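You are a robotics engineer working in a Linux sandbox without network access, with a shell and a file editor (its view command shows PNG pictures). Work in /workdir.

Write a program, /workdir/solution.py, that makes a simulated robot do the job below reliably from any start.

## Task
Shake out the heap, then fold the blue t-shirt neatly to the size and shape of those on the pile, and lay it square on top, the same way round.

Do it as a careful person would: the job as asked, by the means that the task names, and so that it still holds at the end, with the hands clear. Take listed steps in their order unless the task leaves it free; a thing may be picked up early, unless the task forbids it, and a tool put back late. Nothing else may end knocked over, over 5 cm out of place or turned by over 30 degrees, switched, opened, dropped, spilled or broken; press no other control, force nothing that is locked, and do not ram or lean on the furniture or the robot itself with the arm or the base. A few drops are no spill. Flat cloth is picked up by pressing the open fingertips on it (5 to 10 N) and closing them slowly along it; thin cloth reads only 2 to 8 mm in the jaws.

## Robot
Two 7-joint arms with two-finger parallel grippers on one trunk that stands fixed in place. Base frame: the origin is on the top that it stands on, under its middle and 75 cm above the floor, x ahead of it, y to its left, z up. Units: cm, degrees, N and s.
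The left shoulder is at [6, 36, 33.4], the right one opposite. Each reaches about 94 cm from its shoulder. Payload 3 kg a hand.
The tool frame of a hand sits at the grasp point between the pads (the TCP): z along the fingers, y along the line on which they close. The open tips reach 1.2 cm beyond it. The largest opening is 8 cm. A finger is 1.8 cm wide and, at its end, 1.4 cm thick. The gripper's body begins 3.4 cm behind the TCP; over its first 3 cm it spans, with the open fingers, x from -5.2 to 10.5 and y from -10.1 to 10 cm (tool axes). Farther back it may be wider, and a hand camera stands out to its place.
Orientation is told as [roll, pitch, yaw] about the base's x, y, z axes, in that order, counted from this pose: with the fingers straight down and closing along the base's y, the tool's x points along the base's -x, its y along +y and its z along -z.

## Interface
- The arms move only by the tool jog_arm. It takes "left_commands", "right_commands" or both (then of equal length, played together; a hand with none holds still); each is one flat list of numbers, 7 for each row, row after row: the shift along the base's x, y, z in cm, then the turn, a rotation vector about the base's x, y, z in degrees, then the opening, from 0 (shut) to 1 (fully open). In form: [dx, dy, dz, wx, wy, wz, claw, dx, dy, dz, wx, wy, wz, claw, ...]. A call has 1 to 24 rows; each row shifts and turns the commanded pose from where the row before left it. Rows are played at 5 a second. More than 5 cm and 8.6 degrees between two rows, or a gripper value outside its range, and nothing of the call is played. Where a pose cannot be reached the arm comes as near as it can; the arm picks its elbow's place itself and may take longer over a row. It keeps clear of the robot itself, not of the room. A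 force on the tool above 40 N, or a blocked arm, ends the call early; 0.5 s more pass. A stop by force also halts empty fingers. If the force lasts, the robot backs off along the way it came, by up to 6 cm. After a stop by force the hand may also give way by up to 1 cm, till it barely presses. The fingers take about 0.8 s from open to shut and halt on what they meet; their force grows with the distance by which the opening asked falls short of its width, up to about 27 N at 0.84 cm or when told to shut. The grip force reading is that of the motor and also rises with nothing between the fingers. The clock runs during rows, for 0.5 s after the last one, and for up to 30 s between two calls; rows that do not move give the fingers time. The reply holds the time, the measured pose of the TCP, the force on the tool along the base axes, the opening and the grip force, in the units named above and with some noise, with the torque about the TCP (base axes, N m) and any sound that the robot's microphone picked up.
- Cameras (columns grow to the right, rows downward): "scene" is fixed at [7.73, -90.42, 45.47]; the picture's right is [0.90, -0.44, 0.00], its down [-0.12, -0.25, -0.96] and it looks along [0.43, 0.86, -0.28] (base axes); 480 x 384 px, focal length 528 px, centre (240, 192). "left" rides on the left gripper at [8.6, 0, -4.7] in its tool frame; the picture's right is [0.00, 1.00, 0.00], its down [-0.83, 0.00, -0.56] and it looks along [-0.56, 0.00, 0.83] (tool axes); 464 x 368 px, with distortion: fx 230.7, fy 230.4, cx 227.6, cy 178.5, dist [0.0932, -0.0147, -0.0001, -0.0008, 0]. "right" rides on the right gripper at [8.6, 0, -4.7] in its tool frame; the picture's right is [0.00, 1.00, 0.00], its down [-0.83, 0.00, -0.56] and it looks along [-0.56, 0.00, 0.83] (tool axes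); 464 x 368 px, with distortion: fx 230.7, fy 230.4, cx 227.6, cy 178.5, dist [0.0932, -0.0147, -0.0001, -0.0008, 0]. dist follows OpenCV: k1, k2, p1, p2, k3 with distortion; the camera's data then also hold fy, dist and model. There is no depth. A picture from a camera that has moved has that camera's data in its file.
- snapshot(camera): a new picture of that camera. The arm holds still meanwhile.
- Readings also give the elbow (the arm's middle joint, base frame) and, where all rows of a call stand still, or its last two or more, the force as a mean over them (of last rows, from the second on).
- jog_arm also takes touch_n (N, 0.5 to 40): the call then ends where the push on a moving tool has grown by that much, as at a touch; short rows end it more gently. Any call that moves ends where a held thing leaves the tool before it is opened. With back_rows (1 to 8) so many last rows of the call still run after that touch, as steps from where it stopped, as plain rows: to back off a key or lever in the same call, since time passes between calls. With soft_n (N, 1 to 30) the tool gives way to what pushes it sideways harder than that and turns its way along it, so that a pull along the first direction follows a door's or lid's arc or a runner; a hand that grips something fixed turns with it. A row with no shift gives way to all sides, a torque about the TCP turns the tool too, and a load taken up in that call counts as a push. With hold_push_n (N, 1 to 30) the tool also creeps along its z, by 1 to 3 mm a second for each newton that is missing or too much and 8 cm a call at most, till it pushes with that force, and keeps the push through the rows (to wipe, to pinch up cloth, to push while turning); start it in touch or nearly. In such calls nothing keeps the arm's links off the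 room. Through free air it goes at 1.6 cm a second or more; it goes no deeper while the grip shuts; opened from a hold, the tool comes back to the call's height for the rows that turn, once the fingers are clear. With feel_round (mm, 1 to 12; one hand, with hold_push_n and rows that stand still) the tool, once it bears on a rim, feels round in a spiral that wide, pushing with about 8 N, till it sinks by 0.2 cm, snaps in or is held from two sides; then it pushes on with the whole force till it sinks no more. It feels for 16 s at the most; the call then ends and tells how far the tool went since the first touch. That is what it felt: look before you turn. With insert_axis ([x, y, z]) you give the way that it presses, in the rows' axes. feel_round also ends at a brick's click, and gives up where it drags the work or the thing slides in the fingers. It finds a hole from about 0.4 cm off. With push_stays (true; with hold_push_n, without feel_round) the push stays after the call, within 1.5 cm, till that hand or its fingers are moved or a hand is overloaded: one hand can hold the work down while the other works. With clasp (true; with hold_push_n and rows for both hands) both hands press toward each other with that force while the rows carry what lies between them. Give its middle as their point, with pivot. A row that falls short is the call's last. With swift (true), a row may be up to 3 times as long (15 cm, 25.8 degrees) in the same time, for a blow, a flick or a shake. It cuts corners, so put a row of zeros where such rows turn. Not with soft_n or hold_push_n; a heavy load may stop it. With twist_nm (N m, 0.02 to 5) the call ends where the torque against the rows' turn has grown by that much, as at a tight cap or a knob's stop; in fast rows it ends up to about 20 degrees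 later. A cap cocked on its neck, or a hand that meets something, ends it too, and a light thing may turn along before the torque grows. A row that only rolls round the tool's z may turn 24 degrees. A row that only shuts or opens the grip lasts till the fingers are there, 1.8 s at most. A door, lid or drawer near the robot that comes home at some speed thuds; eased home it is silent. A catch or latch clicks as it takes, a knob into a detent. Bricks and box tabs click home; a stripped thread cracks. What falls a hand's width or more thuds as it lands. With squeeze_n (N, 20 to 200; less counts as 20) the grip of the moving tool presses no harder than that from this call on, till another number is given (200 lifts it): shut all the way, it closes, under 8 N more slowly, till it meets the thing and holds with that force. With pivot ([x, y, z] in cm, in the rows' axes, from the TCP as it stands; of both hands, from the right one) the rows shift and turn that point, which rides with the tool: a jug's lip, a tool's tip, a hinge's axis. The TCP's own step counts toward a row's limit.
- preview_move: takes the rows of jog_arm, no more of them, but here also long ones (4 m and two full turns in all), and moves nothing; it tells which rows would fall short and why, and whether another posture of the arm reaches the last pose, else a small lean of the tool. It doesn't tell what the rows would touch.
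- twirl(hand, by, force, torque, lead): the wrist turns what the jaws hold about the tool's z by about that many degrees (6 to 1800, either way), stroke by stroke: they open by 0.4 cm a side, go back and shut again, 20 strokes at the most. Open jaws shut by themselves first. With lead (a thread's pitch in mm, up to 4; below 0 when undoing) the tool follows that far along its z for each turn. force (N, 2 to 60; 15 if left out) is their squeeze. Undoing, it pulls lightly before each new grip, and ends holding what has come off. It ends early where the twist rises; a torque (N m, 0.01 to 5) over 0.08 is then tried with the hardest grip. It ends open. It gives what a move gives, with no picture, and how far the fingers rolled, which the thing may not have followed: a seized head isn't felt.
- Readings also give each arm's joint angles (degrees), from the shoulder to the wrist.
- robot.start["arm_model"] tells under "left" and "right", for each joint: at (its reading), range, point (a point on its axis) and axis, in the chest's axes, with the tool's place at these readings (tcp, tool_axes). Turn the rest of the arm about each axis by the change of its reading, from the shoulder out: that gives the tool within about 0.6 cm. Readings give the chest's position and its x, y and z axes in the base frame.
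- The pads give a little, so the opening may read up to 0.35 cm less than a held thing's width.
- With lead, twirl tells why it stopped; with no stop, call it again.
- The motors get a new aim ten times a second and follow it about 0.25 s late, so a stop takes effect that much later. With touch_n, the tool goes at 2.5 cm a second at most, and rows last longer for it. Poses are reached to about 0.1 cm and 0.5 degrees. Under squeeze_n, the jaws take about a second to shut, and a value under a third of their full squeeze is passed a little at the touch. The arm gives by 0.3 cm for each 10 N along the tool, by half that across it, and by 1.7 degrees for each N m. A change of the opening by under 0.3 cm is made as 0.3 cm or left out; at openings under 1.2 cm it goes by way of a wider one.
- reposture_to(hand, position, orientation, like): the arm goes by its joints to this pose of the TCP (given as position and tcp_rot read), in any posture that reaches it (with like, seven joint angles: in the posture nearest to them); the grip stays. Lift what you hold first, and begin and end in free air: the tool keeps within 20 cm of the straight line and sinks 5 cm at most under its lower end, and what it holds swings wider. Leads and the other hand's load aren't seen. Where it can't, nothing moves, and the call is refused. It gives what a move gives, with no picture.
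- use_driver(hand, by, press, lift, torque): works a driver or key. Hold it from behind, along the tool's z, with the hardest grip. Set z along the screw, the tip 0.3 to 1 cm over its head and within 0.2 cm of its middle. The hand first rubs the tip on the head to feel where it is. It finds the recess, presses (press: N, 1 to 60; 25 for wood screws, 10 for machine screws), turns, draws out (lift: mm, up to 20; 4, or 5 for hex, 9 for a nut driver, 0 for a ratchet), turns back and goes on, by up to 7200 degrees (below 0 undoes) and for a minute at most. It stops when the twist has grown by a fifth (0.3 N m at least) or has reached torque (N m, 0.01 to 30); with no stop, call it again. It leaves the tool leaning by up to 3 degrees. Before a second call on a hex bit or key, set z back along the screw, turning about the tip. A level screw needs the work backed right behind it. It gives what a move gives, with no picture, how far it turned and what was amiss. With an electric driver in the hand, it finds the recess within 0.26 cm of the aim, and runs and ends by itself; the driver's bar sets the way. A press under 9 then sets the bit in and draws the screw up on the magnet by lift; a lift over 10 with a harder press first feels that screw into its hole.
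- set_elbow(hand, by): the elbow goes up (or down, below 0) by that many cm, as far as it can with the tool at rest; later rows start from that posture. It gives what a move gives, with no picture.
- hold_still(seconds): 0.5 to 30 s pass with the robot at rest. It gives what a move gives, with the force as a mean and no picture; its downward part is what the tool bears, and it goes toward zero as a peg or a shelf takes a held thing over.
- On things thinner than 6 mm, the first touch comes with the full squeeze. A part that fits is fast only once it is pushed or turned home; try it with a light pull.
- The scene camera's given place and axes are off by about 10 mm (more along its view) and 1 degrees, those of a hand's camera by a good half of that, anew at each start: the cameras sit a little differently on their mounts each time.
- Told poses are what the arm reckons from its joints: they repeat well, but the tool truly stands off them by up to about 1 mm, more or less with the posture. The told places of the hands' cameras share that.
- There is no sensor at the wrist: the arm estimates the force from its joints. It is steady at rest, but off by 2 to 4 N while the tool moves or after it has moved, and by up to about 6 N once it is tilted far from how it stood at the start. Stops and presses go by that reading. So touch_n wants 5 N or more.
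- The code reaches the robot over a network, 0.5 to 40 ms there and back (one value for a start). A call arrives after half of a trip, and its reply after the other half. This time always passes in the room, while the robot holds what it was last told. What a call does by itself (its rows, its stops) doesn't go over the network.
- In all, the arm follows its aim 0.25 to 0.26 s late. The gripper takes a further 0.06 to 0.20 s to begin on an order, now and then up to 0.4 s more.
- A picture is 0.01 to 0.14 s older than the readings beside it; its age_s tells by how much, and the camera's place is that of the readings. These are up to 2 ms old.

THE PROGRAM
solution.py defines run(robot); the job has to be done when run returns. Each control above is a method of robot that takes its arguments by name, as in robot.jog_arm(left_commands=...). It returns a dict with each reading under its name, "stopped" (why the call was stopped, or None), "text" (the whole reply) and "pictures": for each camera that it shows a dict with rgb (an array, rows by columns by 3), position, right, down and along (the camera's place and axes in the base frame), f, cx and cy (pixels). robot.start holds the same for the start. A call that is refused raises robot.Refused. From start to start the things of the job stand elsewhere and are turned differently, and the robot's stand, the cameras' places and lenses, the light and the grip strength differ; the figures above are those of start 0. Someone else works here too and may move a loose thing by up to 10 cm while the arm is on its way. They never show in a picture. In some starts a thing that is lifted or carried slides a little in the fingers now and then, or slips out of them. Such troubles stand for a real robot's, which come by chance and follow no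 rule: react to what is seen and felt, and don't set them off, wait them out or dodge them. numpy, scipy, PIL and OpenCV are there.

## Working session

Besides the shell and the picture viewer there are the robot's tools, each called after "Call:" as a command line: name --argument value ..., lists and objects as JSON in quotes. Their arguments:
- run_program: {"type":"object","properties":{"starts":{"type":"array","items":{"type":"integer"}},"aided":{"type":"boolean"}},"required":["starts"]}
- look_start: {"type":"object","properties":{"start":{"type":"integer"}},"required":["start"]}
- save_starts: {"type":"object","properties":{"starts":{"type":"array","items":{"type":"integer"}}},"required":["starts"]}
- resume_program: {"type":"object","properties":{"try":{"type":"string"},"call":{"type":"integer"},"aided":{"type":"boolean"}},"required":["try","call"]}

Start 0 reads:
time_s: 0.0
left_position: [52.02, 1.15, 32.9]
left_tcp_rot: [0.0, -0.1, 0.0]
left_force: [0.0, 0.0, 0.0]
left_torque: [0.0, 0.0, 0.0]
left_opening: 8.0
left_gripper_force: 0.0
left_joint angles: [32.1, 5.1, 5.2, 112.6, -0.6, 62.2, 37.5]
left_elbow: [14.91, 29.5, 64.1]
right_position: [44.49, -51.49, 33.63]
right_tcp_rot: [0.0, 0.0, -0.1]
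right_force: [0.0, 0.0, 0.0]
right_torque: [0.0, 0.0, 0.0]
right_opening: 8.0
right_gripper_force: 0.1
right_joint angles: [-21.6, -23.3, -0.3, 142.2, -0.1, 61.1, -21.7]
right_elbow: [1.4, -34.19, 65.69]
chest position: [-0.0, -0.02, 33.38]
chest axes: [[1.0, -0.0004, 0.0], [0.0004, 1.0, 0.0], [0.0, 0.0, 1.0]]
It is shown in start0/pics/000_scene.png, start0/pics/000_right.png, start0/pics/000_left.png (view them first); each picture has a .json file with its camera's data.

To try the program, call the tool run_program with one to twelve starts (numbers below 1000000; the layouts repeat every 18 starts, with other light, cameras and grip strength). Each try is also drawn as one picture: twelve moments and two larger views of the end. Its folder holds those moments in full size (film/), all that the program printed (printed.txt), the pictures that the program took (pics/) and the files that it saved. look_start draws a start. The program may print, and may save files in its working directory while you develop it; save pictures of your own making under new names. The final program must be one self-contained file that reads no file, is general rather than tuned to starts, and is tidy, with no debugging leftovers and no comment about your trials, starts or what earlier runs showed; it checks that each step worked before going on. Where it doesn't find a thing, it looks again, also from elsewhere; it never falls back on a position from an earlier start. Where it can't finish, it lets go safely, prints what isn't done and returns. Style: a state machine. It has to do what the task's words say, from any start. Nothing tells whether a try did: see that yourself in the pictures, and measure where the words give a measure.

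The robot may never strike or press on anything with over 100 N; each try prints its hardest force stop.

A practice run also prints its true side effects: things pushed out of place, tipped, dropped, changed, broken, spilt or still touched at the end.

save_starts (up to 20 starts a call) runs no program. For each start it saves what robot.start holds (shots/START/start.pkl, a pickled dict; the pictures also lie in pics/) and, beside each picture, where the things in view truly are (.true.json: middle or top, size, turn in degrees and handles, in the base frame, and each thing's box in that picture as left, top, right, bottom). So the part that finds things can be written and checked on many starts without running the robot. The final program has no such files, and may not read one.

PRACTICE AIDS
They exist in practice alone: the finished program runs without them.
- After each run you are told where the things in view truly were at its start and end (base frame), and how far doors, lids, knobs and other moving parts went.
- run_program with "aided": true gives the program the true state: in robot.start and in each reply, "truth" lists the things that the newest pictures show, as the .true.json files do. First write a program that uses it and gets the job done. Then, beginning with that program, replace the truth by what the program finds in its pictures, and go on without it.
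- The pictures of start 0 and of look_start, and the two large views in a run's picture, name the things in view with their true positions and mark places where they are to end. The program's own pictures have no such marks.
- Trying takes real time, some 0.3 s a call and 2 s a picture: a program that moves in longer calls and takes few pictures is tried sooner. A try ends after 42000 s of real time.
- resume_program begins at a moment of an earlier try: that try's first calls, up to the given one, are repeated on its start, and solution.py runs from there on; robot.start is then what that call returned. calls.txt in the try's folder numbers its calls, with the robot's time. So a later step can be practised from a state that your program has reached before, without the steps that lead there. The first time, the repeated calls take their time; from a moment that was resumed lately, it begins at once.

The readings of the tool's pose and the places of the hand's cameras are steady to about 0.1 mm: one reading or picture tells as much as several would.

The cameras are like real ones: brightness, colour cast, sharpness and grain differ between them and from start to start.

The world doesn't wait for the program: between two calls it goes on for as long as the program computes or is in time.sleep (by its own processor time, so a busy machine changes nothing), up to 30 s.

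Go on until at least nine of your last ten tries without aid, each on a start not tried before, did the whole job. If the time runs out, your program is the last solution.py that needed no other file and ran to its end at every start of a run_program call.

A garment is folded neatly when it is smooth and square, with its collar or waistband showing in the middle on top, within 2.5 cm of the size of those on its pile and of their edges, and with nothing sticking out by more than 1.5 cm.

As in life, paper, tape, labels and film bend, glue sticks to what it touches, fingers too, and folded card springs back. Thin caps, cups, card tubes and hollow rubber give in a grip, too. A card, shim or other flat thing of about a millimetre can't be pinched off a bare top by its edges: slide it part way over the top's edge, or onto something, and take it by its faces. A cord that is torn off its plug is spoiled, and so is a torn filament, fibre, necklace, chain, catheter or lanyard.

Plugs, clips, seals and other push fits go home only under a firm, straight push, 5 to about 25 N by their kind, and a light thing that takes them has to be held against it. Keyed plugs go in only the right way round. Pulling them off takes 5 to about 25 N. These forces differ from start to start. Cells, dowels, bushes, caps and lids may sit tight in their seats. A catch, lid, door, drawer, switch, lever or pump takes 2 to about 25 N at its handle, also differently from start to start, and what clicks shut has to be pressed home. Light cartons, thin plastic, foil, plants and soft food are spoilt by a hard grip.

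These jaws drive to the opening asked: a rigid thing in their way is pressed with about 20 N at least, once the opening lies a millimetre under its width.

```bash
cd /workdir && ls -laR . | head -50 && cat start0/pics/*.json && nproc && free -g && python3 -c "import cv2, numpy, scipy; print(cv2.__version__, numpy.__version__, scipy.__version__)"; pip list 2>/dev/null
```

```text
.:
total 16
drwxr-xr-x  4 agent agent 4096 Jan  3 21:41 .
drwxr-xr-x 22 root  root  4096 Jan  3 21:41 ..
drwxr-xr-x  2 agent agent 4096 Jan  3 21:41 pics
drwxr-xr-x  3 agent agent 4096 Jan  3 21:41 start0

./pics:
total 8
drwxr-xr-x 2 agent agent 4096 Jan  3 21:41 .
drwxr-xr-x 4 agent agent 4096 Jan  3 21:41 ..

./start0:
total 12
drwxr-xr-x 3 agent agent 4096 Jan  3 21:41 .
drwxr-xr-x 4 agent agent 4096 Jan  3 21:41 ..
drwxr-xr-x 2 agent agent 4096 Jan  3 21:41 pics

./start0/pics:
total 684
drwxr-xr-x 2 agent agent   4096 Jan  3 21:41 .
drwxr-xr-x 3 agent agent   4096 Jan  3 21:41 ..
-rw-r--r-- 1 agent agent    270 Jan  1  1970 000_left.json
-rw-r--r-- 1 agent agent 179748 Jan  1  1970 000_left.png
-rw-r--r-- 1 agent agent    274 Jan  1  1970 000_right.json
-rw-r--r-- 1 agent agent 204923 Jan  1  1970 000_right.png
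-rw-r--r-- 1 agent agent    194 Jan  1  1970 000_scene.json
-rw-r--r-- 1 agent agent 290624 Jan  1  1970 000_scene.png
{"position": [43.43, 1.08, 37.73], "right": [0.0011, 1.0, -0.0], "down": [0.8259, -0.0009, 0.5637], "along": [0.5637, -0.0006, -0.8259], "f": 230.7, "cx": 227.6, "cy": 178.5, "fy": 230.4, "dist": [0.0932, -0.0147, -0.0001, -0.0008, 0], "model": "radial", "age_s": 0.094}{"position": [35.94, -51.45, 38.31], "right": [0.0014, 1.0, 0.0003], "down": [0.8268, -0.0014, 0.5626], "along": [0.5626, -0.0006, -0.8268], "f": 230.7, "cx": 227.6, "cy": 178.5, "fy": 230.4, "dist": [0.0932, -0.0147, -0.0001, -0.0008, 0], "model": "radial", "age_s": 0.103}{"position": [7.73, -90.42, 45.47], "right": [0.8961, -0.4438, 0.0], "down": [-0.1228, -0.248, -0.9609], "along": [0.4264, 0.8611, -0.2768], "f": 527.5, "cx": 240.0, "cy": 192.0, "age_s": 0.072}2
               total        used        free      shared  buff/cache   available
Mem:               3           0           3           0           0           3
Swap:              0           0           0
4.12.0 2.3.5 1.16.1
```

View /workdir/start0/pics/000_scene.png

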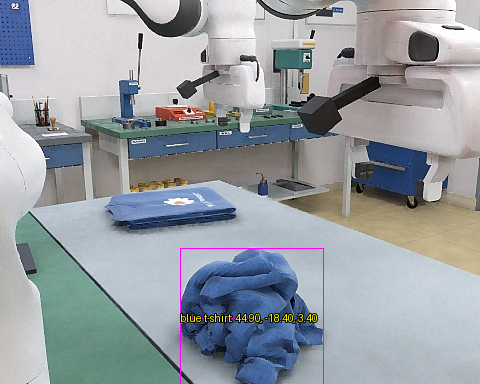

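View /workdir/start0/pics/000_right.png

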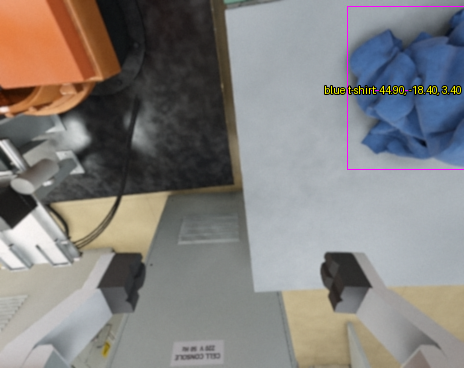

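View /workdir/start0/pics/000_left.png

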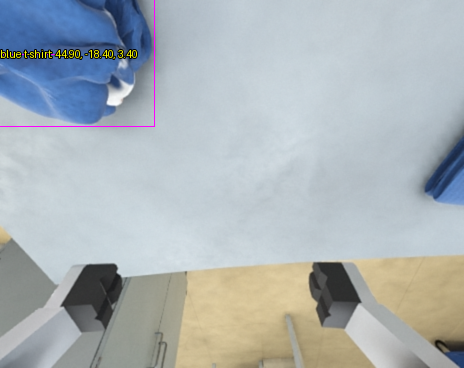

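Call:
save_starts --starts '[0,1,2,3,4,5,6,7,8,9,10,11,12,13,14,15,16,17]'

```text
shots/0: start.pkl, pics/000_scene.true.json, pics/000_right.true.json, pics/000_left.true.json
shots/1: start.pkl, pics/000_scene.true.json, pics/000_right.true.json, pics/000_left.true.json
shots/2: start.pkl, pics/000_scene.true.json, pics/000_right.true.json, pics/000_left.true.json
shots/3: start.pkl, pics/000_scene.true.json, pics/000_right.true.json, pics/000_left.true.json
shots/4: start.pkl, pics/000_scene.true.json, pics/000_right.true.json, pics/000_left.true.json
shots/5: start.pkl, pics/000_scene.true.json, pics/000_right.true.json, pics/000_left.true.json
shots/6: start.pkl, pics/000_scene.true.json, pics/000_right.true.json, pics/000_left.true.json
shots/7: start.pkl, pics/000_scene.true.json, pics/000_right.true.json, pics/000_left.true.json
shots/8: start.pkl, pics/000_scene.true.json, pics/000_right.true.json, pics/000_left.true.json
shots/9: start.pkl, pics/000_scene.true.json, pics/000_right.true.json, pics/000_left.true.json
shots/10: start.pkl, pics/000_scene.true.json, pics/000_right.true.json, pics/000_left.true.json
shots/11: start.pkl, pics/000_scene.true.json, pics/000_right.true.json, pics/000_left.true.json
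shots/12: start.pkl, pics/000_scene.true.json, pics/000_right.true.json, pics/000_left.true.json
shots/13: start.pkl, pics/000_scene.true.json, pics/000_right.true.json, pics/000_left.true.json
shots/14: start.pkl, pics/000_scene.true.json, pics/000_right.true.json, pics/000_left.true.json
shots/15: start.pkl, pics/000_scene.true.json, pics/000_right.true.json, pics/000_left.true.json
shots/16: start.pkl, pics/000_scene.true.json, pics/000_right.true.json, pics/000_left.true.json
shots/17: start.pkl, pics/000_scene.true.json, pics/000_right.true.json, pics/000_left.true.json
```

Call:
look_start --start 1

```text
time_s: 0.0
left_position: [60.91, -1.08, 36.15]
left_tcp_rot: [0.0, 0.0, 0.1]
left_force: [0.0, 0.0, 0.0]
left_torque: [0.0, 0.0, 0.0]
left_opening: 8.0
left_gripper_force: 0.0
left_joint angles: [35.1, 19.6, -1.2, 87.8, 0.4, 72.7, 33.8]
left_elbow: [21.1, 25.58, 60.39]
right_position: [47.58, -49.66, 34.66]
right_tcp_rot: [0.0, 0.1, 0.0]
right_force: [0.0, 0.0, 0.0]
right_torque: [0.0, 0.0, 0.0]
right_opening: 8.0
right_gripper_force: 0.0
right_joint angles: [-17.9, -19.6, -0.3, 137.4, -0.1, 62.3, -18.1]
right_elbow: [3.31, -35.2, 65.91]
chest position: [-0.01, -0.01, 33.4]
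chest axes: [[1.0, 0.0004, 0.0], [-0.0004, 1.0, 0.0], [0.0, 0.0, 1.0]]
pictures: runs/002_start1/pics/000_scene.png, runs/002_start1/pics/000_right.png, runs/002_start1/pics/000_left.png
```

```bash
cd /workdir && ls shots/0 shots/0/pics && for i in $(seq 0 17); do echo $i; cat shots/$i/pics/000_scene.true.json; echo; done; python3 -c "
import pickle
d=pickle.load(open('shots/0/start.pkl','rb'))
for k,v in d.items():
    if k=='pictures':
        for c,p in v.items(): print(c,{a:(b if a!='rgb' else b.shape) for a,b in p.items()})
    else: print(k,v)
"; python3 --version; which gcc g++ cc clang; python3 -c "import torch" ; python3 -c "import numba"; python3 -c "import sklearn"; python3 -c "import matplotlib"; python3 -c "import mujoco"
```

```text
shots/0:
pics
start.pkl

shots/0/pics:
000_left.json
000_left.png
000_left.true.json
000_right.json
000_right.png
000_right.true.json
000_scene.json
000_scene.png
000_scene.true.json
0
{"time_s": 0.0, "things": [{"name": "blue t-shirt", "centre": [44.9, -18.4, 3.4], "corners": [[35.0, -12.4, -0.7], [40.1, -33.6, -0.3], [56.5, -24.3, 0.0], [50.3, -10.2, 5.2]], "top_z": 13.5, "own_corners": [[35.6, -20.3, -0.5], [45.7, -16.4, -0.8], [38.4, -31.9, 0.2], [37.3, -13.3, -0.9]], "lies_open": 0.12, "neck": [56.2, -20.3, -0.5], "box": [180, 248, 323, 384]}]}
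1
{"time_s": 0.0, "things": [{"name": "blue t-shirt", "centre": [49.2, -16.3, 4.1], "corners": [[37.0, -11.8, 0.7], [44.7, -25.1, 5.8], [59.6, -21.2, 0.0], [52.2, -0.7, 0.4]], "top_z": 14.1, "own_corners": [[58.2, -13.4, 0.2], [48.6, -18.4, -0.1], [54.1, -2.2, 0.9], [57.3, -20.6, -0.2]], "lies_open": 0.12, "neck": [37.8, -15.7, 0.2], "box": [202, 234, 333, 351]}]}
2
{"time_s": 0.0, "things": [{"name": "blue t-shirt", "centre": [69.5, -29.2, 3.5], "corners": [[58.1, -27.7, -0.6], [71.4, -45.0, -0.2], [82.6, -29.8, 0.1], [71.1, -19.4, 5.3]], "top_z": 13.5, "own_corners": [[61.9, -34.7, -0.4], [69.5, -27.0, -0.7], [69.1, -44.1, 0.3], [60.5, -27.6, -0.8]], "lies_open": 0.12, "neck": [80.6, -26.3, -0.4], "box": [33, 268, 243, 384]}]}
3
{"time_s": 0.0, "things": [{"name": "blue t-shirt", "centre": [53.1, -15.0, 3.7], "corners": [[40.8, -10.7, 0.3], [48.8, -23.9, 5.5], [63.6, -19.7, -0.4], [55.8, 0.7, 0.0]], "top_z": 13.8, "own_corners": [[62.0, -11.9, -0.2], [52.5, -17.1, -0.5], [57.7, -0.8, 0.5], [61.3, -19.1, -0.6]], "lies_open": 0.12, "neck": [41.7, -14.6, -0.2], "box": [187, 234, 343, 349]}]}
4
{"time_s": 0.0, "things": [{"name": "blue t-shirt", "centre": [50.7, -16.8, 5.1], "corners": [[43.6, -25.6, 11.1], [60.1, -26.9, 2.0], [57.6, -6.7, 2.7], [47.9, -6.1, 1.2]], "top_z": 16.4, "own_corners": [[59.6, -19.4, -0.1], [56.8, -18.0, -0.1], [58.7, -10.6, 2.3], [57.8, -11.5, -0.1]], "lies_open": 0.1, "neck": [47.7, -16.3, 8.5], "box": [197, 257, 394, 384]}]}
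5
{"time_s": 0.0, "things": [{"name": "blue t-shirt", "centre": [49.3, -17.3, 5.2], "corners": [[42.0, -26.0, 11.2], [58.5, -27.5, 2.1], [56.3, -7.3, 2.8], [46.7, -6.6, 1.3]], "top_z": 16.5, "own_corners": [[58.1, -20.0, 0.0], [55.3, -18.6, 0.0], [57.4, -11.2, 2.4], [56.4, -12.1, -0.1]], "lies_open": 0.1, "neck": [46.3, -16.7, 8.6], "box": [158, 233, 308, 378]}]}
6
{"time_s": 0.0, "things": [{"name": "blue t-shirt", "centre": [41.2, -31.9, 4.4], "corners": [[31.4, -37.5, 10.4], [46.3, -44.6, 1.3], [51.2, -24.9, 2.0], [42.4, -20.9, 0.5]], "top_z": 15.7, "own_corners": [[48.5, -37.5, -0.8], [46.4, -35.2, -0.8], [50.9, -29.0, 1.6], [49.7, -29.5, -0.8]], "lies_open": 0.1, "neck": [38.5, -30.3, 7.8], "box": [54, 234, 223, 384]}]}
7
{"time_s": 0.0, "things": [{"name": "blue t-shirt", "centre": [49.0, -18.4, 4.4], "corners": [[41.2, -26.8, 10.4], [57.6, -29.1, 1.3], [56.4, -8.8, 2.0], [46.8, -7.6, 0.5]], "top_z": 15.7, "own_corners": [[57.6, -21.6, -0.8], [54.9, -20.0, -0.8], [57.3, -12.8, 1.6], [56.3, -13.6, -0.8]], "lies_open": 0.1, "neck": [45.9, -17.7, 7.8], "box": [196, 244, 338, 360]}]}
8
{"time_s": 0.0, "things": [{"name": "blue t-shirt", "centre": [44.4, -24.8, 4.9], "corners": [[35.9, -32.4, 10.9], [52.0, -36.2, 1.8], [52.7, -15.9, 2.5], [43.3, -13.8, 1.0]], "top_z": 16.2, "own_corners": [[52.6, -28.8, -0.3], [50.1, -26.9, -0.3], [53.2, -19.9, 2.1], [52.1, -20.7, -0.3]], "lies_open": 0.1, "neck": [41.4, -23.8, 8.3], "box": [195, 245, 344, 366]}]}
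9
{"time_s": 0.0, "things": [{"name": "blue t-shirt", "centre": [36.6, -38.3, 4.2], "corners": [[27.9, -28.6, 0.9], [28.5, -44.0, 6.0], [43.5, -47.5, 0.2], [46.6, -25.9, 0.6]], "top_z": 14.3, "own_corners": [[45.9, -39.9, 0.3], [35.0, -39.9, 0.0], [47.6, -28.2, 1.0], [41.8, -45.9, 0.0]], "lies_open": 0.12, "neck": [26.8, -32.4, 0.3], "box": [88, 247, 246, 378]}]}
10
{"time_s": 0.0, "things": [{"name": "blue t-shirt", "centre": [46.4, -23.6, 5.3], "corners": [[38.1, -31.4, 11.2], [54.3, -34.9, 2.2], [54.4, -14.5, 2.8], [45.0, -12.7, 1.3]], "top_z": 16.5, "own_corners": [[54.8, -27.4, 0.1], [52.2, -25.6, 0.1], [55.1, -18.6, 2.5], [54.0, -19.3, 0.0]], "lies_open": 0.1, "neck": [43.4, -22.7, 8.7], "box": [186, 228, 347, 384]}]}
11
{"time_s": 0.0, "things": [{"name": "blue t-shirt", "centre": [36.4, -35.2, 5.1], "corners": [[26.3, -40.4, 11.0], [40.9, -48.2, 2.0], [46.7, -28.7, 2.6], [38.1, -24.3, 1.1]], "top_z": 16.3, "own_corners": [[43.4, -41.2, -0.1], [41.4, -38.8, -0.1], [46.2, -32.8, 2.3], [45.0, -33.3, -0.2]], "lies_open": 0.1, "neck": [33.8, -33.5, 8.4], "box": [86, 230, 245, 371]}, {"name": "folded blue t-shirt", "centre": [77.2, 23.0, 2.6], "size": [28.6, 37.2, 2.0], "yaw": 94.0, "tilt": 0, "foot_top_z": [1.7, 3.6]}]}
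12
{"time_s": 0.0, "things": [{"name": "blue t-shirt", "centre": [41.3, -27.6, 3.9], "corners": [[33.2, -19.5, -0.2], [33.1, -41.3, 0.2], [51.2, -36.1, 0.5], [48.5, -20.9, 5.7]], "top_z": 13.9, "own_corners": [[31.9, -27.3, 0.0], [42.6, -25.9, -0.3], [31.8, -39.2, 0.7], [35.2, -20.8, -0.4]], "lies_open": 0.12, "neck": [51.8, -32.1, 0.0], "box": [156, 259, 355, 384]}]}
13
{"time_s": 0.0, "things": [{"name": "blue t-shirt", "centre": [50.8, -18.2, 3.4], "corners": [[39.0, -12.7, 0.0], [45.6, -26.6, 5.1], [60.8, -23.9, -0.7], [55.1, -2.8, -0.3]], "top_z": 13.4, "own_corners": [[60.0, -16.0, -0.5], [50.0, -20.3, -0.8], [56.8, -4.5, 0.2], [58.5, -23.1, -0.9]], "lies_open": 0.12, "neck": [39.5, -16.7, -0.5], "box": [157, 265, 361, 384]}]}
14
{"time_s": 0.0, "things": [{"name": "blue t-shirt", "centre": [51.2, -16.8, 5.2], "corners": [[44.2, -25.8, 11.2], [60.7, -26.7, 2.1], [57.7, -6.5, 2.8], [48.1, -6.2, 1.3]], "top_z": 16.5, "own_corners": [[60.0, -19.2, 0.0], [57.2, -17.9, 0.0], [59.0, -10.4, 2.4], [58.1, -11.4, 0.0]], "lies_open": 0.1, "neck": [48.1, -16.3, 8.6], "box": [186, 240, 323, 357]}]}
15
{"time_s": 0.0, "things": [{"name": "blue t-shirt", "centre": [43.8, -24.6, 3.8], "corners": [[35.1, -17.1, -0.3], [36.6, -38.8, 0.2], [54.3, -32.3, 0.5], [50.5, -17.4, 5.6]], "top_z": 13.9, "own_corners": [[34.3, -25.0, -0.1], [45.0, -22.7, -0.4], [35.2, -36.8, 0.6], [37.1, -18.3, -0.4]], "lies_open": 0.12, "neck": [54.6, -28.3, -0.1], "box": [176, 245, 350, 384]}]}
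16
{"time_s": 0.0, "things": [{"name": "blue t-shirt", "centre": [48.9, -17.1, 4.4], "corners": [[42.0, -26.1, 10.4], [58.5, -26.9, 1.3], [55.5, -6.8, 2.0], [45.8, -6.5, 0.5]], "top_z": 15.7, "own_corners": [[57.8, -19.5, -0.8], [55.0, -18.1, -0.8], [56.7, -10.7, 1.6], [55.8, -11.6, -0.8]], "lies_open": 0.1, "neck": [45.8, -16.6, 7.8], "box": [124, 232, 307, 384]}]}
17
{"time_s": 0.0, "things": [{"name": "blue t-shirt", "centre": [51.0, -20.7, 5.1], "corners": [[41.4, -28.2, 2.7], [50.4, -31.7, 1.2], [60.6, -14.5, 11.1], [45.3, -8.2, 2.0]], "top_z": 16.4, "own_corners": [[43.5, -15.4, -0.1], [45.7, -17.6, -0.1], [41.5, -24.1, 2.3], [42.7, -23.5, -0.1]], "lies_open": 0.1, "neck": [53.8, -22.1, 8.5], "box": [185, 247, 368, 384]}]}
stopped None
text time_s: 0.0
left_position: [52.02, 1.15, 32.9]
left_tcp_rot: [0.0, -0.1, 0.0]
left_force: [0.0, 0.0, 0.0]
left_torque: [0.0, 0.0, 0.0]
left_opening: 8.0
left_gripper_force: 0.0
left_joint angles: [32.1, 5.1, 5.2, 112.6, -0.6, 62.2, 37.5]
left_elbow: [14.91, 29.5, 64.1]
right_position: [44.49, -51.49, 33.63]
right_tcp_rot: [0.0, 0.0, -0.1]
right_force: [0.0, 0.0, 0.0]
right_torque: [0.0, 0.0, 0.0]
right_opening: 8.0
right_gripper_force: 0.1
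right_joint angles: [-21.6, -23.3, -0.3, 142.2, -0.1, 61.1, -21.7]
right_elbow: [1.4, -34.19, 65.69]
chest position: [-0.0, -0.02, 33.38]
chest axes: [[1.0, -0.0004, 0.0], [0.0004, 1.0, 0.0], [0.0, 0.0, 1.0]]
time_s 0.0
left_position [52.02, 1.15, 32.9]
left_tcp_rot [0.0, -0.1, 0.0]
left_force [0.0, 0.0, 0.0]
left_torque [0.0, 0.0, 0.0]
left_opening 8.0
left_gripper_force 0.0
left_joint angles [32.1, 5.1, 5.2, 112.6, -0.6, 62.2, 37.5]
left_elbow [14.91, 29.5, 64.1]
right_position [44.49, -51.49, 33.63]
right_tcp_rot [0.0, 0.0, -0.1]
right_force [0.0, 0.0, 0.0]
right_torque [0.0, 0.0, 0.0]
right_opening 8.0
right_gripper_force 0.1
right_joint angles [-21.6, -23.3, -0.3, 142.2, -0.1, 61.1, -21.7]
right_elbow [1.4, -34.19, 65.69]
chest position [-0.0, -0.02, 33.38]
chest axes [[1.0, -0.0004, 0.0], [0.0004, 1.0, 0.0], [0.0, 0.0, 1.0]]
scene {'position': array([  7.73, -90.42,  45.47]), 'right': array([ 0.8961, -0.4438,  0.    ]), 'down': array([-0.1228, -0.248 , -0.9609]), 'along': array([ 0.4264,  0.8611, -0.2768]), 'f': 527.5, 'cx': 240.0, 'cy': 192.0, 'age_s': 0.072, 'rgb': (384, 480, 3)}
right {'position': array([ 35.94, -51.45,  38.31]), 'right': array([1.4e-03, 1.0e+00, 3.0e-04]), 'down': array([ 0.8268, -0.0014,  0.5626]), 'along': array([ 5.626e-01, -6.000e-04, -8.268e-01]), 'f': 230.7, 'cx': 227.6, 'cy': 178.5, 'fy': 230.4, 'dist': array([ 0.0932, -0.0147, -0.0001, -0.0008,  0.    ]), 'model': 'radial', 'age_s': 0.103, 'rgb': (368, 464, 3)}
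left {'position': array([43.43,  1.08, 37.73]), 'right': array([ 0.0011,  1.    , -0.    ]), 'down': array([ 0.8259, -0.0009,  0.5637]), 'along': array([ 5.637e-01, -6.000e-04, -8.259e-01]), 'f': 230.7, 'cx': 227.6, 'cy': 178.5, 'fy': 230.4, 'dist': array([ 0.0932, -0.0147, -0.0001, -0.0008,  0.    ]), 'model': 'radial', 'age_s': 0.094, 'rgb': (368, 464, 3)}
arm_model {'left': {'at': [32.09, 5.14, 5.2, 112.6, -0.56, 62.18, 37.5], 'range': [[-164.0, 164.0], [-99.0, 99.0], [-164.0, 164.0], [6.0, 174.0], [-164.0, 164.0], [-33.0, 179.0], [-209.0, 119.0]], 'point': [[6.0, 36.0, 0.0], [6.0, 36.0, 0.0], [8.4, 34.5, 31.48], [14.93, 29.52, 30.74], [44.99, 6.54, 20.19], [44.99, 6.54, 20.19], [51.99, 1.17, 9.5]], 'axis': [[0.0, 0.0, -1.0], [0.5312, 0.8472, 0.0], [-0.0759, 0.0476, -0.996], [0.6055, 0.7958, -0.0081], [-0.7023, 0.539, 0.465], [0.6091, 0.7931, 0.0005], [-0.0018, 0.0008, 1.0]], 'slides': [False, False, False, False, False, False, False], 'tcp': [52.01, 1.17, -0.5], 'tool_axes': [[-1.0, 0.0003, -0.0018], [0.0003, 1.0, -0.0008], [0.0018, -0.0008, -1.0]]}, 'right': {'at': [-21.59, -23.29, -0.28, 142.2, -0.12, 61.07, -21.74], 'range': [[-164.0, 164.0], [-99.0, 99.0], [-164.0, 164.0], [6.0, 174.0], [-164.0, 164.0], [-33.0, 179.0], [-209.0, 119.0]], 'point': [[6.0, -36.0, 0.0], [6.0, -36.0, 0.0], [-5.62, -31.4, 29.03], [1.41, -34.23, 32.29], [36.32, -48.2, 20.95], [36.32, -48.2, 20.95], [44.5, -51.46, 10.25]], 'axis': [[0.0, 0.0, 1.0], [0.3679, 0.9299, 0.0], [-0.3676, 0.1455, 0.9185], [0.372, 0.9282, 0.0019], [0.8129, -0.3248, -0.4835], [0.3711, 0.9286, 0.0], [0.0003, -0.0001, -1.0]], 'slides': [False, False, False, False, False, False, False], 'tcp': [44.5, -51.47, 0.25], 'tool_axes': [[-1.0, 0.0007, -0.0003], [0.0007, 1.0, -0.0001], [0.0003, -0.0001, -1.0]]}}
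Python 3.13.15which: no gcc in (/usr/local/sbin:/usr/local/bin:/usr/sbin:/usr/bin:/sbin:/bin)
which: no g++ in (/usr/local/sbin:/usr/local/bin:/usr/sbin:/usr/bin:/sbin:/bin)
which: no cc in (/usr/local/sbin:/usr/local/bin:/usr/sbin:/usr/bin:/sbin:/bin)
which: no clang in (/usr/local/sbin:/usr/local/bin:/usr/sbin:/usr/bin:/sbin:/bin)
Traceback (most recent call last):
  File "<string>", line 1, in <module>
    import torch
ModuleNotFoundError: No module named 'torch'
Traceback (most recent call last):
  File "<string>", line 1, in <module>
    import numba
ModuleNotFoundError: No module named 'numba'
Traceback (most recent call last):
  File "<string>", line 1, in <module>
    import sklearn
ModuleNotFoundError: No module named 'sklearn'
Traceback (most recent call last):
  File "<string>", line 1, in <module>
    import matplotlib
ModuleNotFoundError: No module named 'matplotlib'
```

```bash
cd /workdir && mkdir -p tools view && cat > tools/mont.py <<'E'
import sys,cv2,numpy as np
def mont(files,out,cols=4,scale=1.0,labels=None):
    ims=[]
    for i,f in enumerate(files):
        im=cv2.imread(f) if isinstance(f,str) else f.copy()
        im=cv2.resize(im,None,fx=scale,fy=scale,interpolation=cv2.INTER_AREA if scale<1 else cv2.INTER_CUBIC)
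        t=labels[i] if labels else (f[-32:] if isinstance(f,str) else str(i))
        cv2.putText(im,t,(3,13),0,0.42,(0,0,0),3);cv2.putText(im,t,(3,13),0,0.42,(0,255,255),1)
        ims.append(im)
    h=max(i.shape[0] for i in ims);w=max(i.shape[1] for i in ims)
    cols=min(cols,len(ims))
    rows=(len(ims)+cols-1)//cols
    M=np.zeros((rows*h,cols*w,3),np.uint8)
    for k,i in enumerate(ims):
        M[k//cols*h:k//cols*h+i.shape[0],k%cols*w:k%cols*w+i.shape[1]]=i
    cv2.imwrite(out,M)
if __name__=='__main__':
    mont(sys.argv[4:],sys.argv[1],int(sys.argv[2]),float(sys.argv[3]))
E
python3 tools/mont.py view/a.png 3 1 $(for i in $(seq 0 8); do echo shots/$i/pics/000_scene.png; done); python3 tools/mont.py view/b.png 3 1 $(for i in $(seq 9 17); do echo shots/$i/pics/000_scene.png; done)
```

```text
(no output)
```

View /workdir/view/a.png

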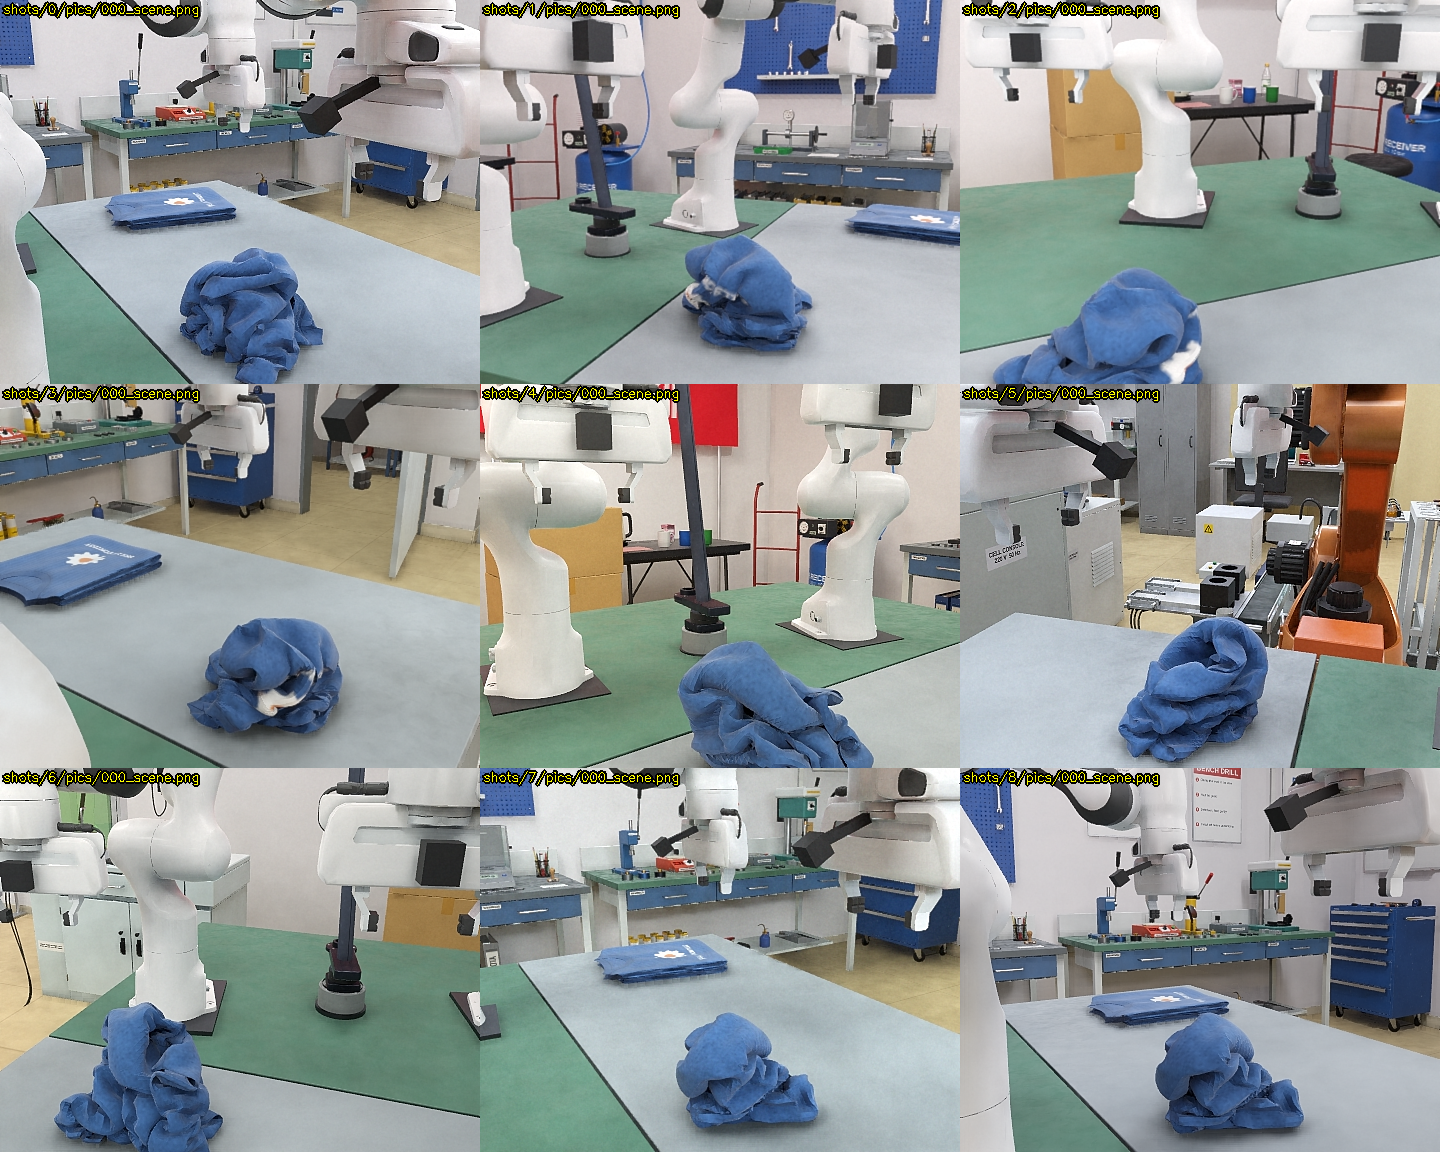

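View /workdir/view/b.png

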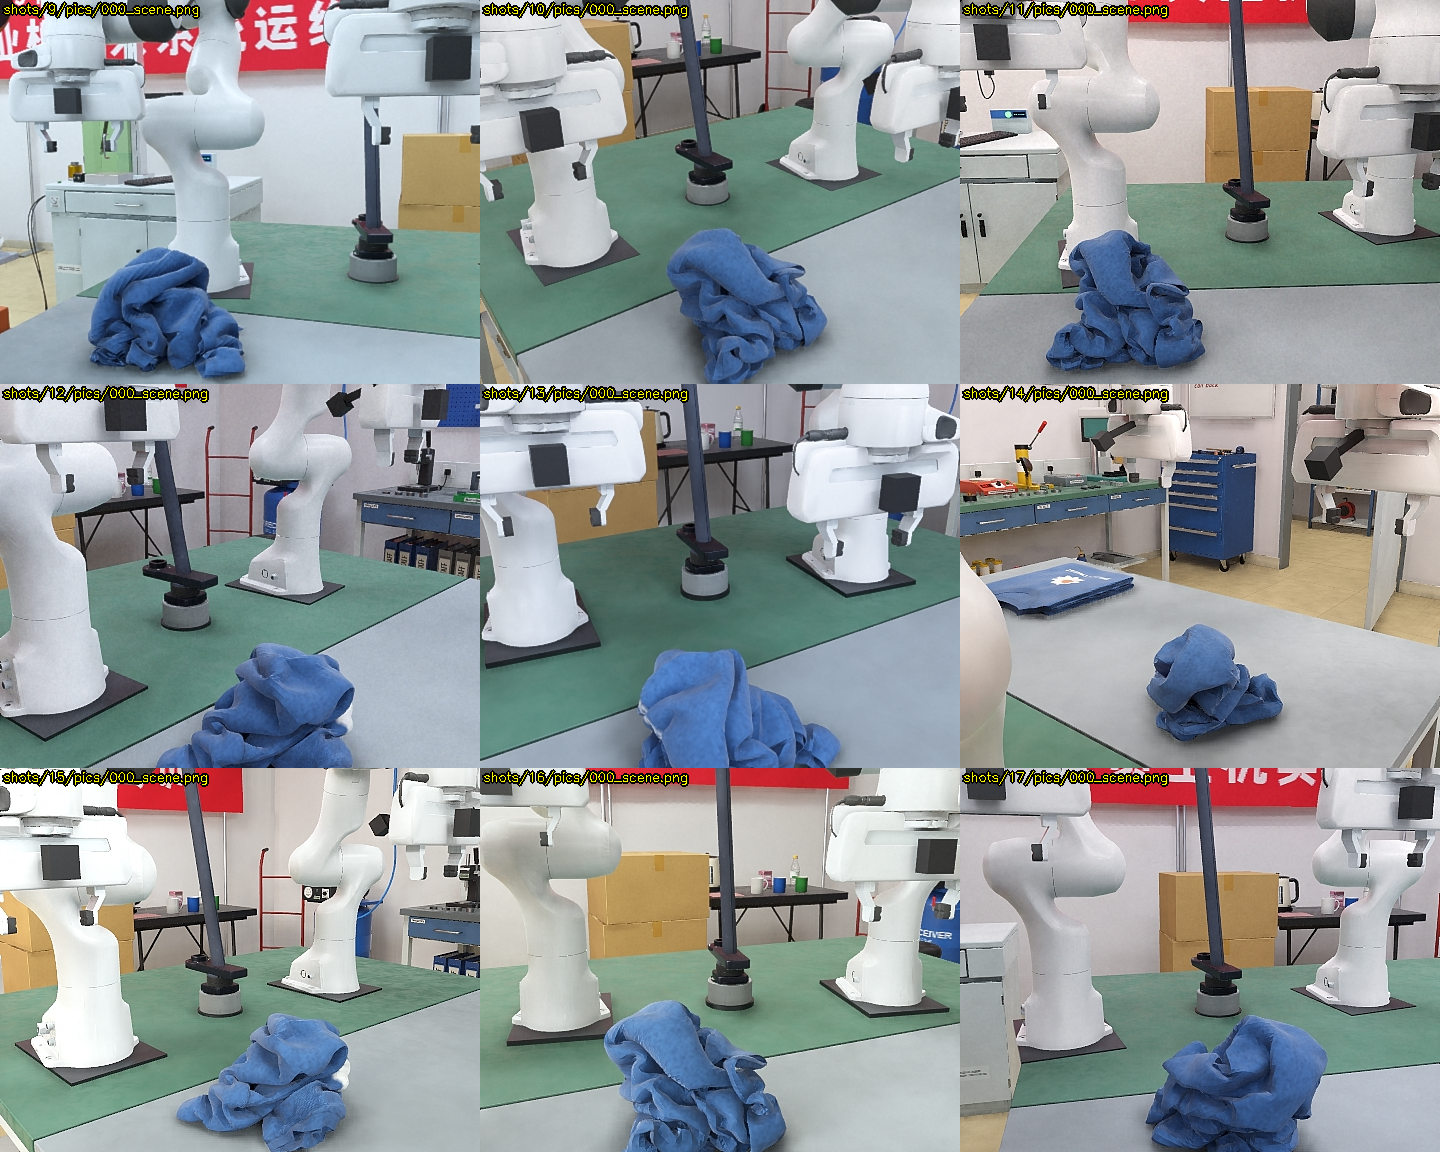

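```bash
cd /workdir && python3 tools/mont.py view/a.png 6 0.62 $(for i in $(seq 0 17); do echo shots/$i/pics/000_right.png shots/$i/pics/000_left.png; done); grep -h -o '"name": "folded[^}]*' shots/*/pics/*.true.json; grep -l folded shots/*/pics/*.true.json;  python3 -c "
import pickle
for i in range(18):
    d=pickle.load(open(f'shots/{i}/start.pkl','rb'))
    p=d['pictures']
    print(i,d['left_position'],d['right_position'],p['scene']['position'],p['scene']['along'],p['scene']['f'],p['scene'].get('dist'),p['left']['f'],p['left']['dist'],p['left']['rgb'].shape,p['left']['model'],d['arm_model']['left']['point'][0])
"
```

```text
"name": "folded blue t-shirt", "centre": [77.2, 23.0, 2.6], "size": [28.6, 37.2, 2.0], "yaw": 94.0, "tilt": 0, "foot_top_z": [1.7, 3.6], "box": [314, 90, 472, 272]
"name": "folded blue t-shirt", "centre": [77.2, 23.0, 2.6], "size": [28.6, 37.2, 2.0], "yaw": 94.0, "tilt": 0, "foot_top_z": [1.7, 3.6], "box": [451, 251, 472, 284]
"name": "folded blue t-shirt", "centre": [77.2, 23.0, 2.6], "size": [28.6, 37.2, 2.0], "yaw": 94.0, "tilt": 0, "foot_top_z": [1.7, 3.6]
shots/11/pics/000_left.true.json
shots/11/pics/000_right.true.json
shots/11/pics/000_scene.true.json
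0 [52.02, 1.15, 32.9] [44.49, -51.49, 33.63] [  7.73 -90.42  45.47] [ 0.4264  0.8611 -0.2768] 527.5 None 230.7 [ 0.0932 -0.0147 -0.0001 -0.0008  0.    ] (368, 464, 3) radial [6.0, 36.0, 0.0]
1 [60.91, -1.08, 36.15] [47.58, -49.66, 34.66] [ 92.04 -85.85  35.87] [-0.5713  0.8042 -0.1638] 527.5 None 230.7 [ 0.0932 -0.0147 -0.0001 -0.0008  0.    ] (368, 464, 3) radial [6.0, 36.0, 0.0]
2 [63.55, -2.27, 33.59] [52.13, -44.44, 32.17] [122.83 -12.17  40.08] [-0.9452 -0.1258 -0.3014] 527.5 None 230.7 [ 0.0932 -0.0147 -0.0001 -0.0008  0.    ] (368, 464, 3) radial [6.0, 36.0, 0.0]
3 [65.26, 10.7, 30.63] [48.65, -36.05, 37.55] [  4.65 -64.17  49.35] [ 0.6057  0.7089 -0.3615] 527.5 None 230.7 [ 0.0932 -0.0147 -0.0001 -0.0008  0.    ] (368, 464, 3) radial [6.0, 36.0, 0.0]
4 [48.49, -0.98, 39.11] [40.33, -35.74, 34.15] [100.35 -51.    34.62] [-0.8579  0.4804 -0.1821] 527.5 None 230.7 [ 0.0932 -0.0147 -0.0001 -0.0008  0.    ] (368, 464, 3) radial [6.0, 36.0, 0.0]
5 [55.72, 5.21, 34.69] [48.06, -40.63, 35.17] [18.28 46.38 44.98] [ 0.4032 -0.8695 -0.2852] 527.5 None 230.7 [ 0.0932 -0.0147 -0.0001 -0.0008  0.    ] (368, 464, 3) radial [6.0, 36.0, 0.0]
6 [55.53, -0.37, 35.33] [38.3, -47.43, 29.01] [105.65 -14.02  48.78] [-0.9296 -0.0923 -0.3568] 527.5 None 230.7 [ 0.0932 -0.0147 -0.0001 -0.0008  0.    ] (368, 464, 3) radial [6.0, 36.0, 0.0]
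7 [53.21, -1.44, 32.72] [53.79, -43.94, 35.24] [ 14.79 -85.64  45.58] [ 0.4106  0.8649 -0.2887] 527.5 None 230.7 [ 0.0932 -0.0147 -0.0001 -0.0008  0.    ] (368, 464, 3) radial [6.0, 36.0, 0.0]
8 [48.49, -0.08, 30.07] [43.71, -51.88, 34.71] [  1.73 -90.16  34.15] [ 0.5134  0.8463 -0.1424] 527.5 None 230.7 [ 0.0932 -0.0147 -0.0001 -0.0008  0.    ] (368, 464, 3) radial [6.0, 36.0, 0.0]
9 [60.88, -6.57, 32.36] [33.69, -50.94, 30.44] [111.82 -21.08  33.54] [-0.9886 -0.0445 -0.1437] 527.5 None 230.7 [ 0.0932 -0.0147 -0.0001 -0.0008  0.    ] (368, 464, 3) radial [6.0, 36.0, 0.0]
10 [59.97, -3.9, 29.47] [44.71, -50.15, 31.01] [ 99.3  -63.14  52.23] [-0.7527  0.5314 -0.3886] 527.5 None 230.7 [ 0.0932 -0.0147 -0.0001 -0.0008  0.    ] (368, 464, 3) radial [6.0, 36.0, 0.0]
11 [60.53, -8.13, 28.49] [41.93, -50.19, 37.36] [103.88 -46.43  42.68] [-0.9134  0.3055 -0.2691] 481.8 None 230.7 [ 0.0932 -0.0147 -0.0001 -0.0008  0.    ] (368, 464, 3) radial [6.0, 36.0, 0.0]
12 [47.78, -8.44, 37.08] [30.24, -44.12, 35.77] [ 75.   -79.32  40.28] [-0.569   0.7757 -0.273 ] 527.5 None 230.7 [ 0.0932 -0.0147 -0.0001 -0.0008  0.    ] (368, 464, 3) radial [6.0, 36.0, 0.0]
13 [53.85, -0.67, 26.68] [43.71, -33.9, 30.44] [ 99.6  -38.84  44.67] [-0.8567  0.351  -0.3781] 527.5 None 230.7 [ 0.0932 -0.0147 -0.0001 -0.0008  0.    ] (368, 464, 3) radial [6.0, 36.0, 0.0]
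14 [56.11, 2.74, 36.76] [53.15, -42.97, 35.89] [ -1.3  -74.55  45.96] [ 0.6399  0.7172 -0.276 ] 527.5 None 230.7 [ 0.0932 -0.0147 -0.0001 -0.0008  0.    ] (368, 464, 3) radial [6.0, 36.0, 0.0]
15 [56.49, -6.41, 34.29] [35.98, -54.63, 29.82] [ 95.24 -77.85  37.64] [-0.7315  0.6507 -0.2035] 527.5 None 230.7 [ 0.0932 -0.0147 -0.0001 -0.0008  0.    ] (368, 464, 3) radial [6.0, 36.0, 0.0]
16 [55.52, 7.45, 28.16] [40.81, -38.36, 36.12] [111.27 -28.71  37.64] [-0.9519  0.2079 -0.2252] 526.5 None 230.7 [ 0.0932 -0.0147 -0.0001 -0.0008  0.    ] (368, 464, 3) radial [6.0, 36.0, 0.0]
17 [54.32, -1.04, 35.31] [50.13, -47.88, 36.33] [107.8  -49.37  36.38] [-0.9098  0.3642 -0.1989] 522.8 None 230.7 [ 0.0932 -0.0147 -0.0001 -0.0008  0.    ] (368, 464, 3) radial [6.0, 36.0, 0.0]
```

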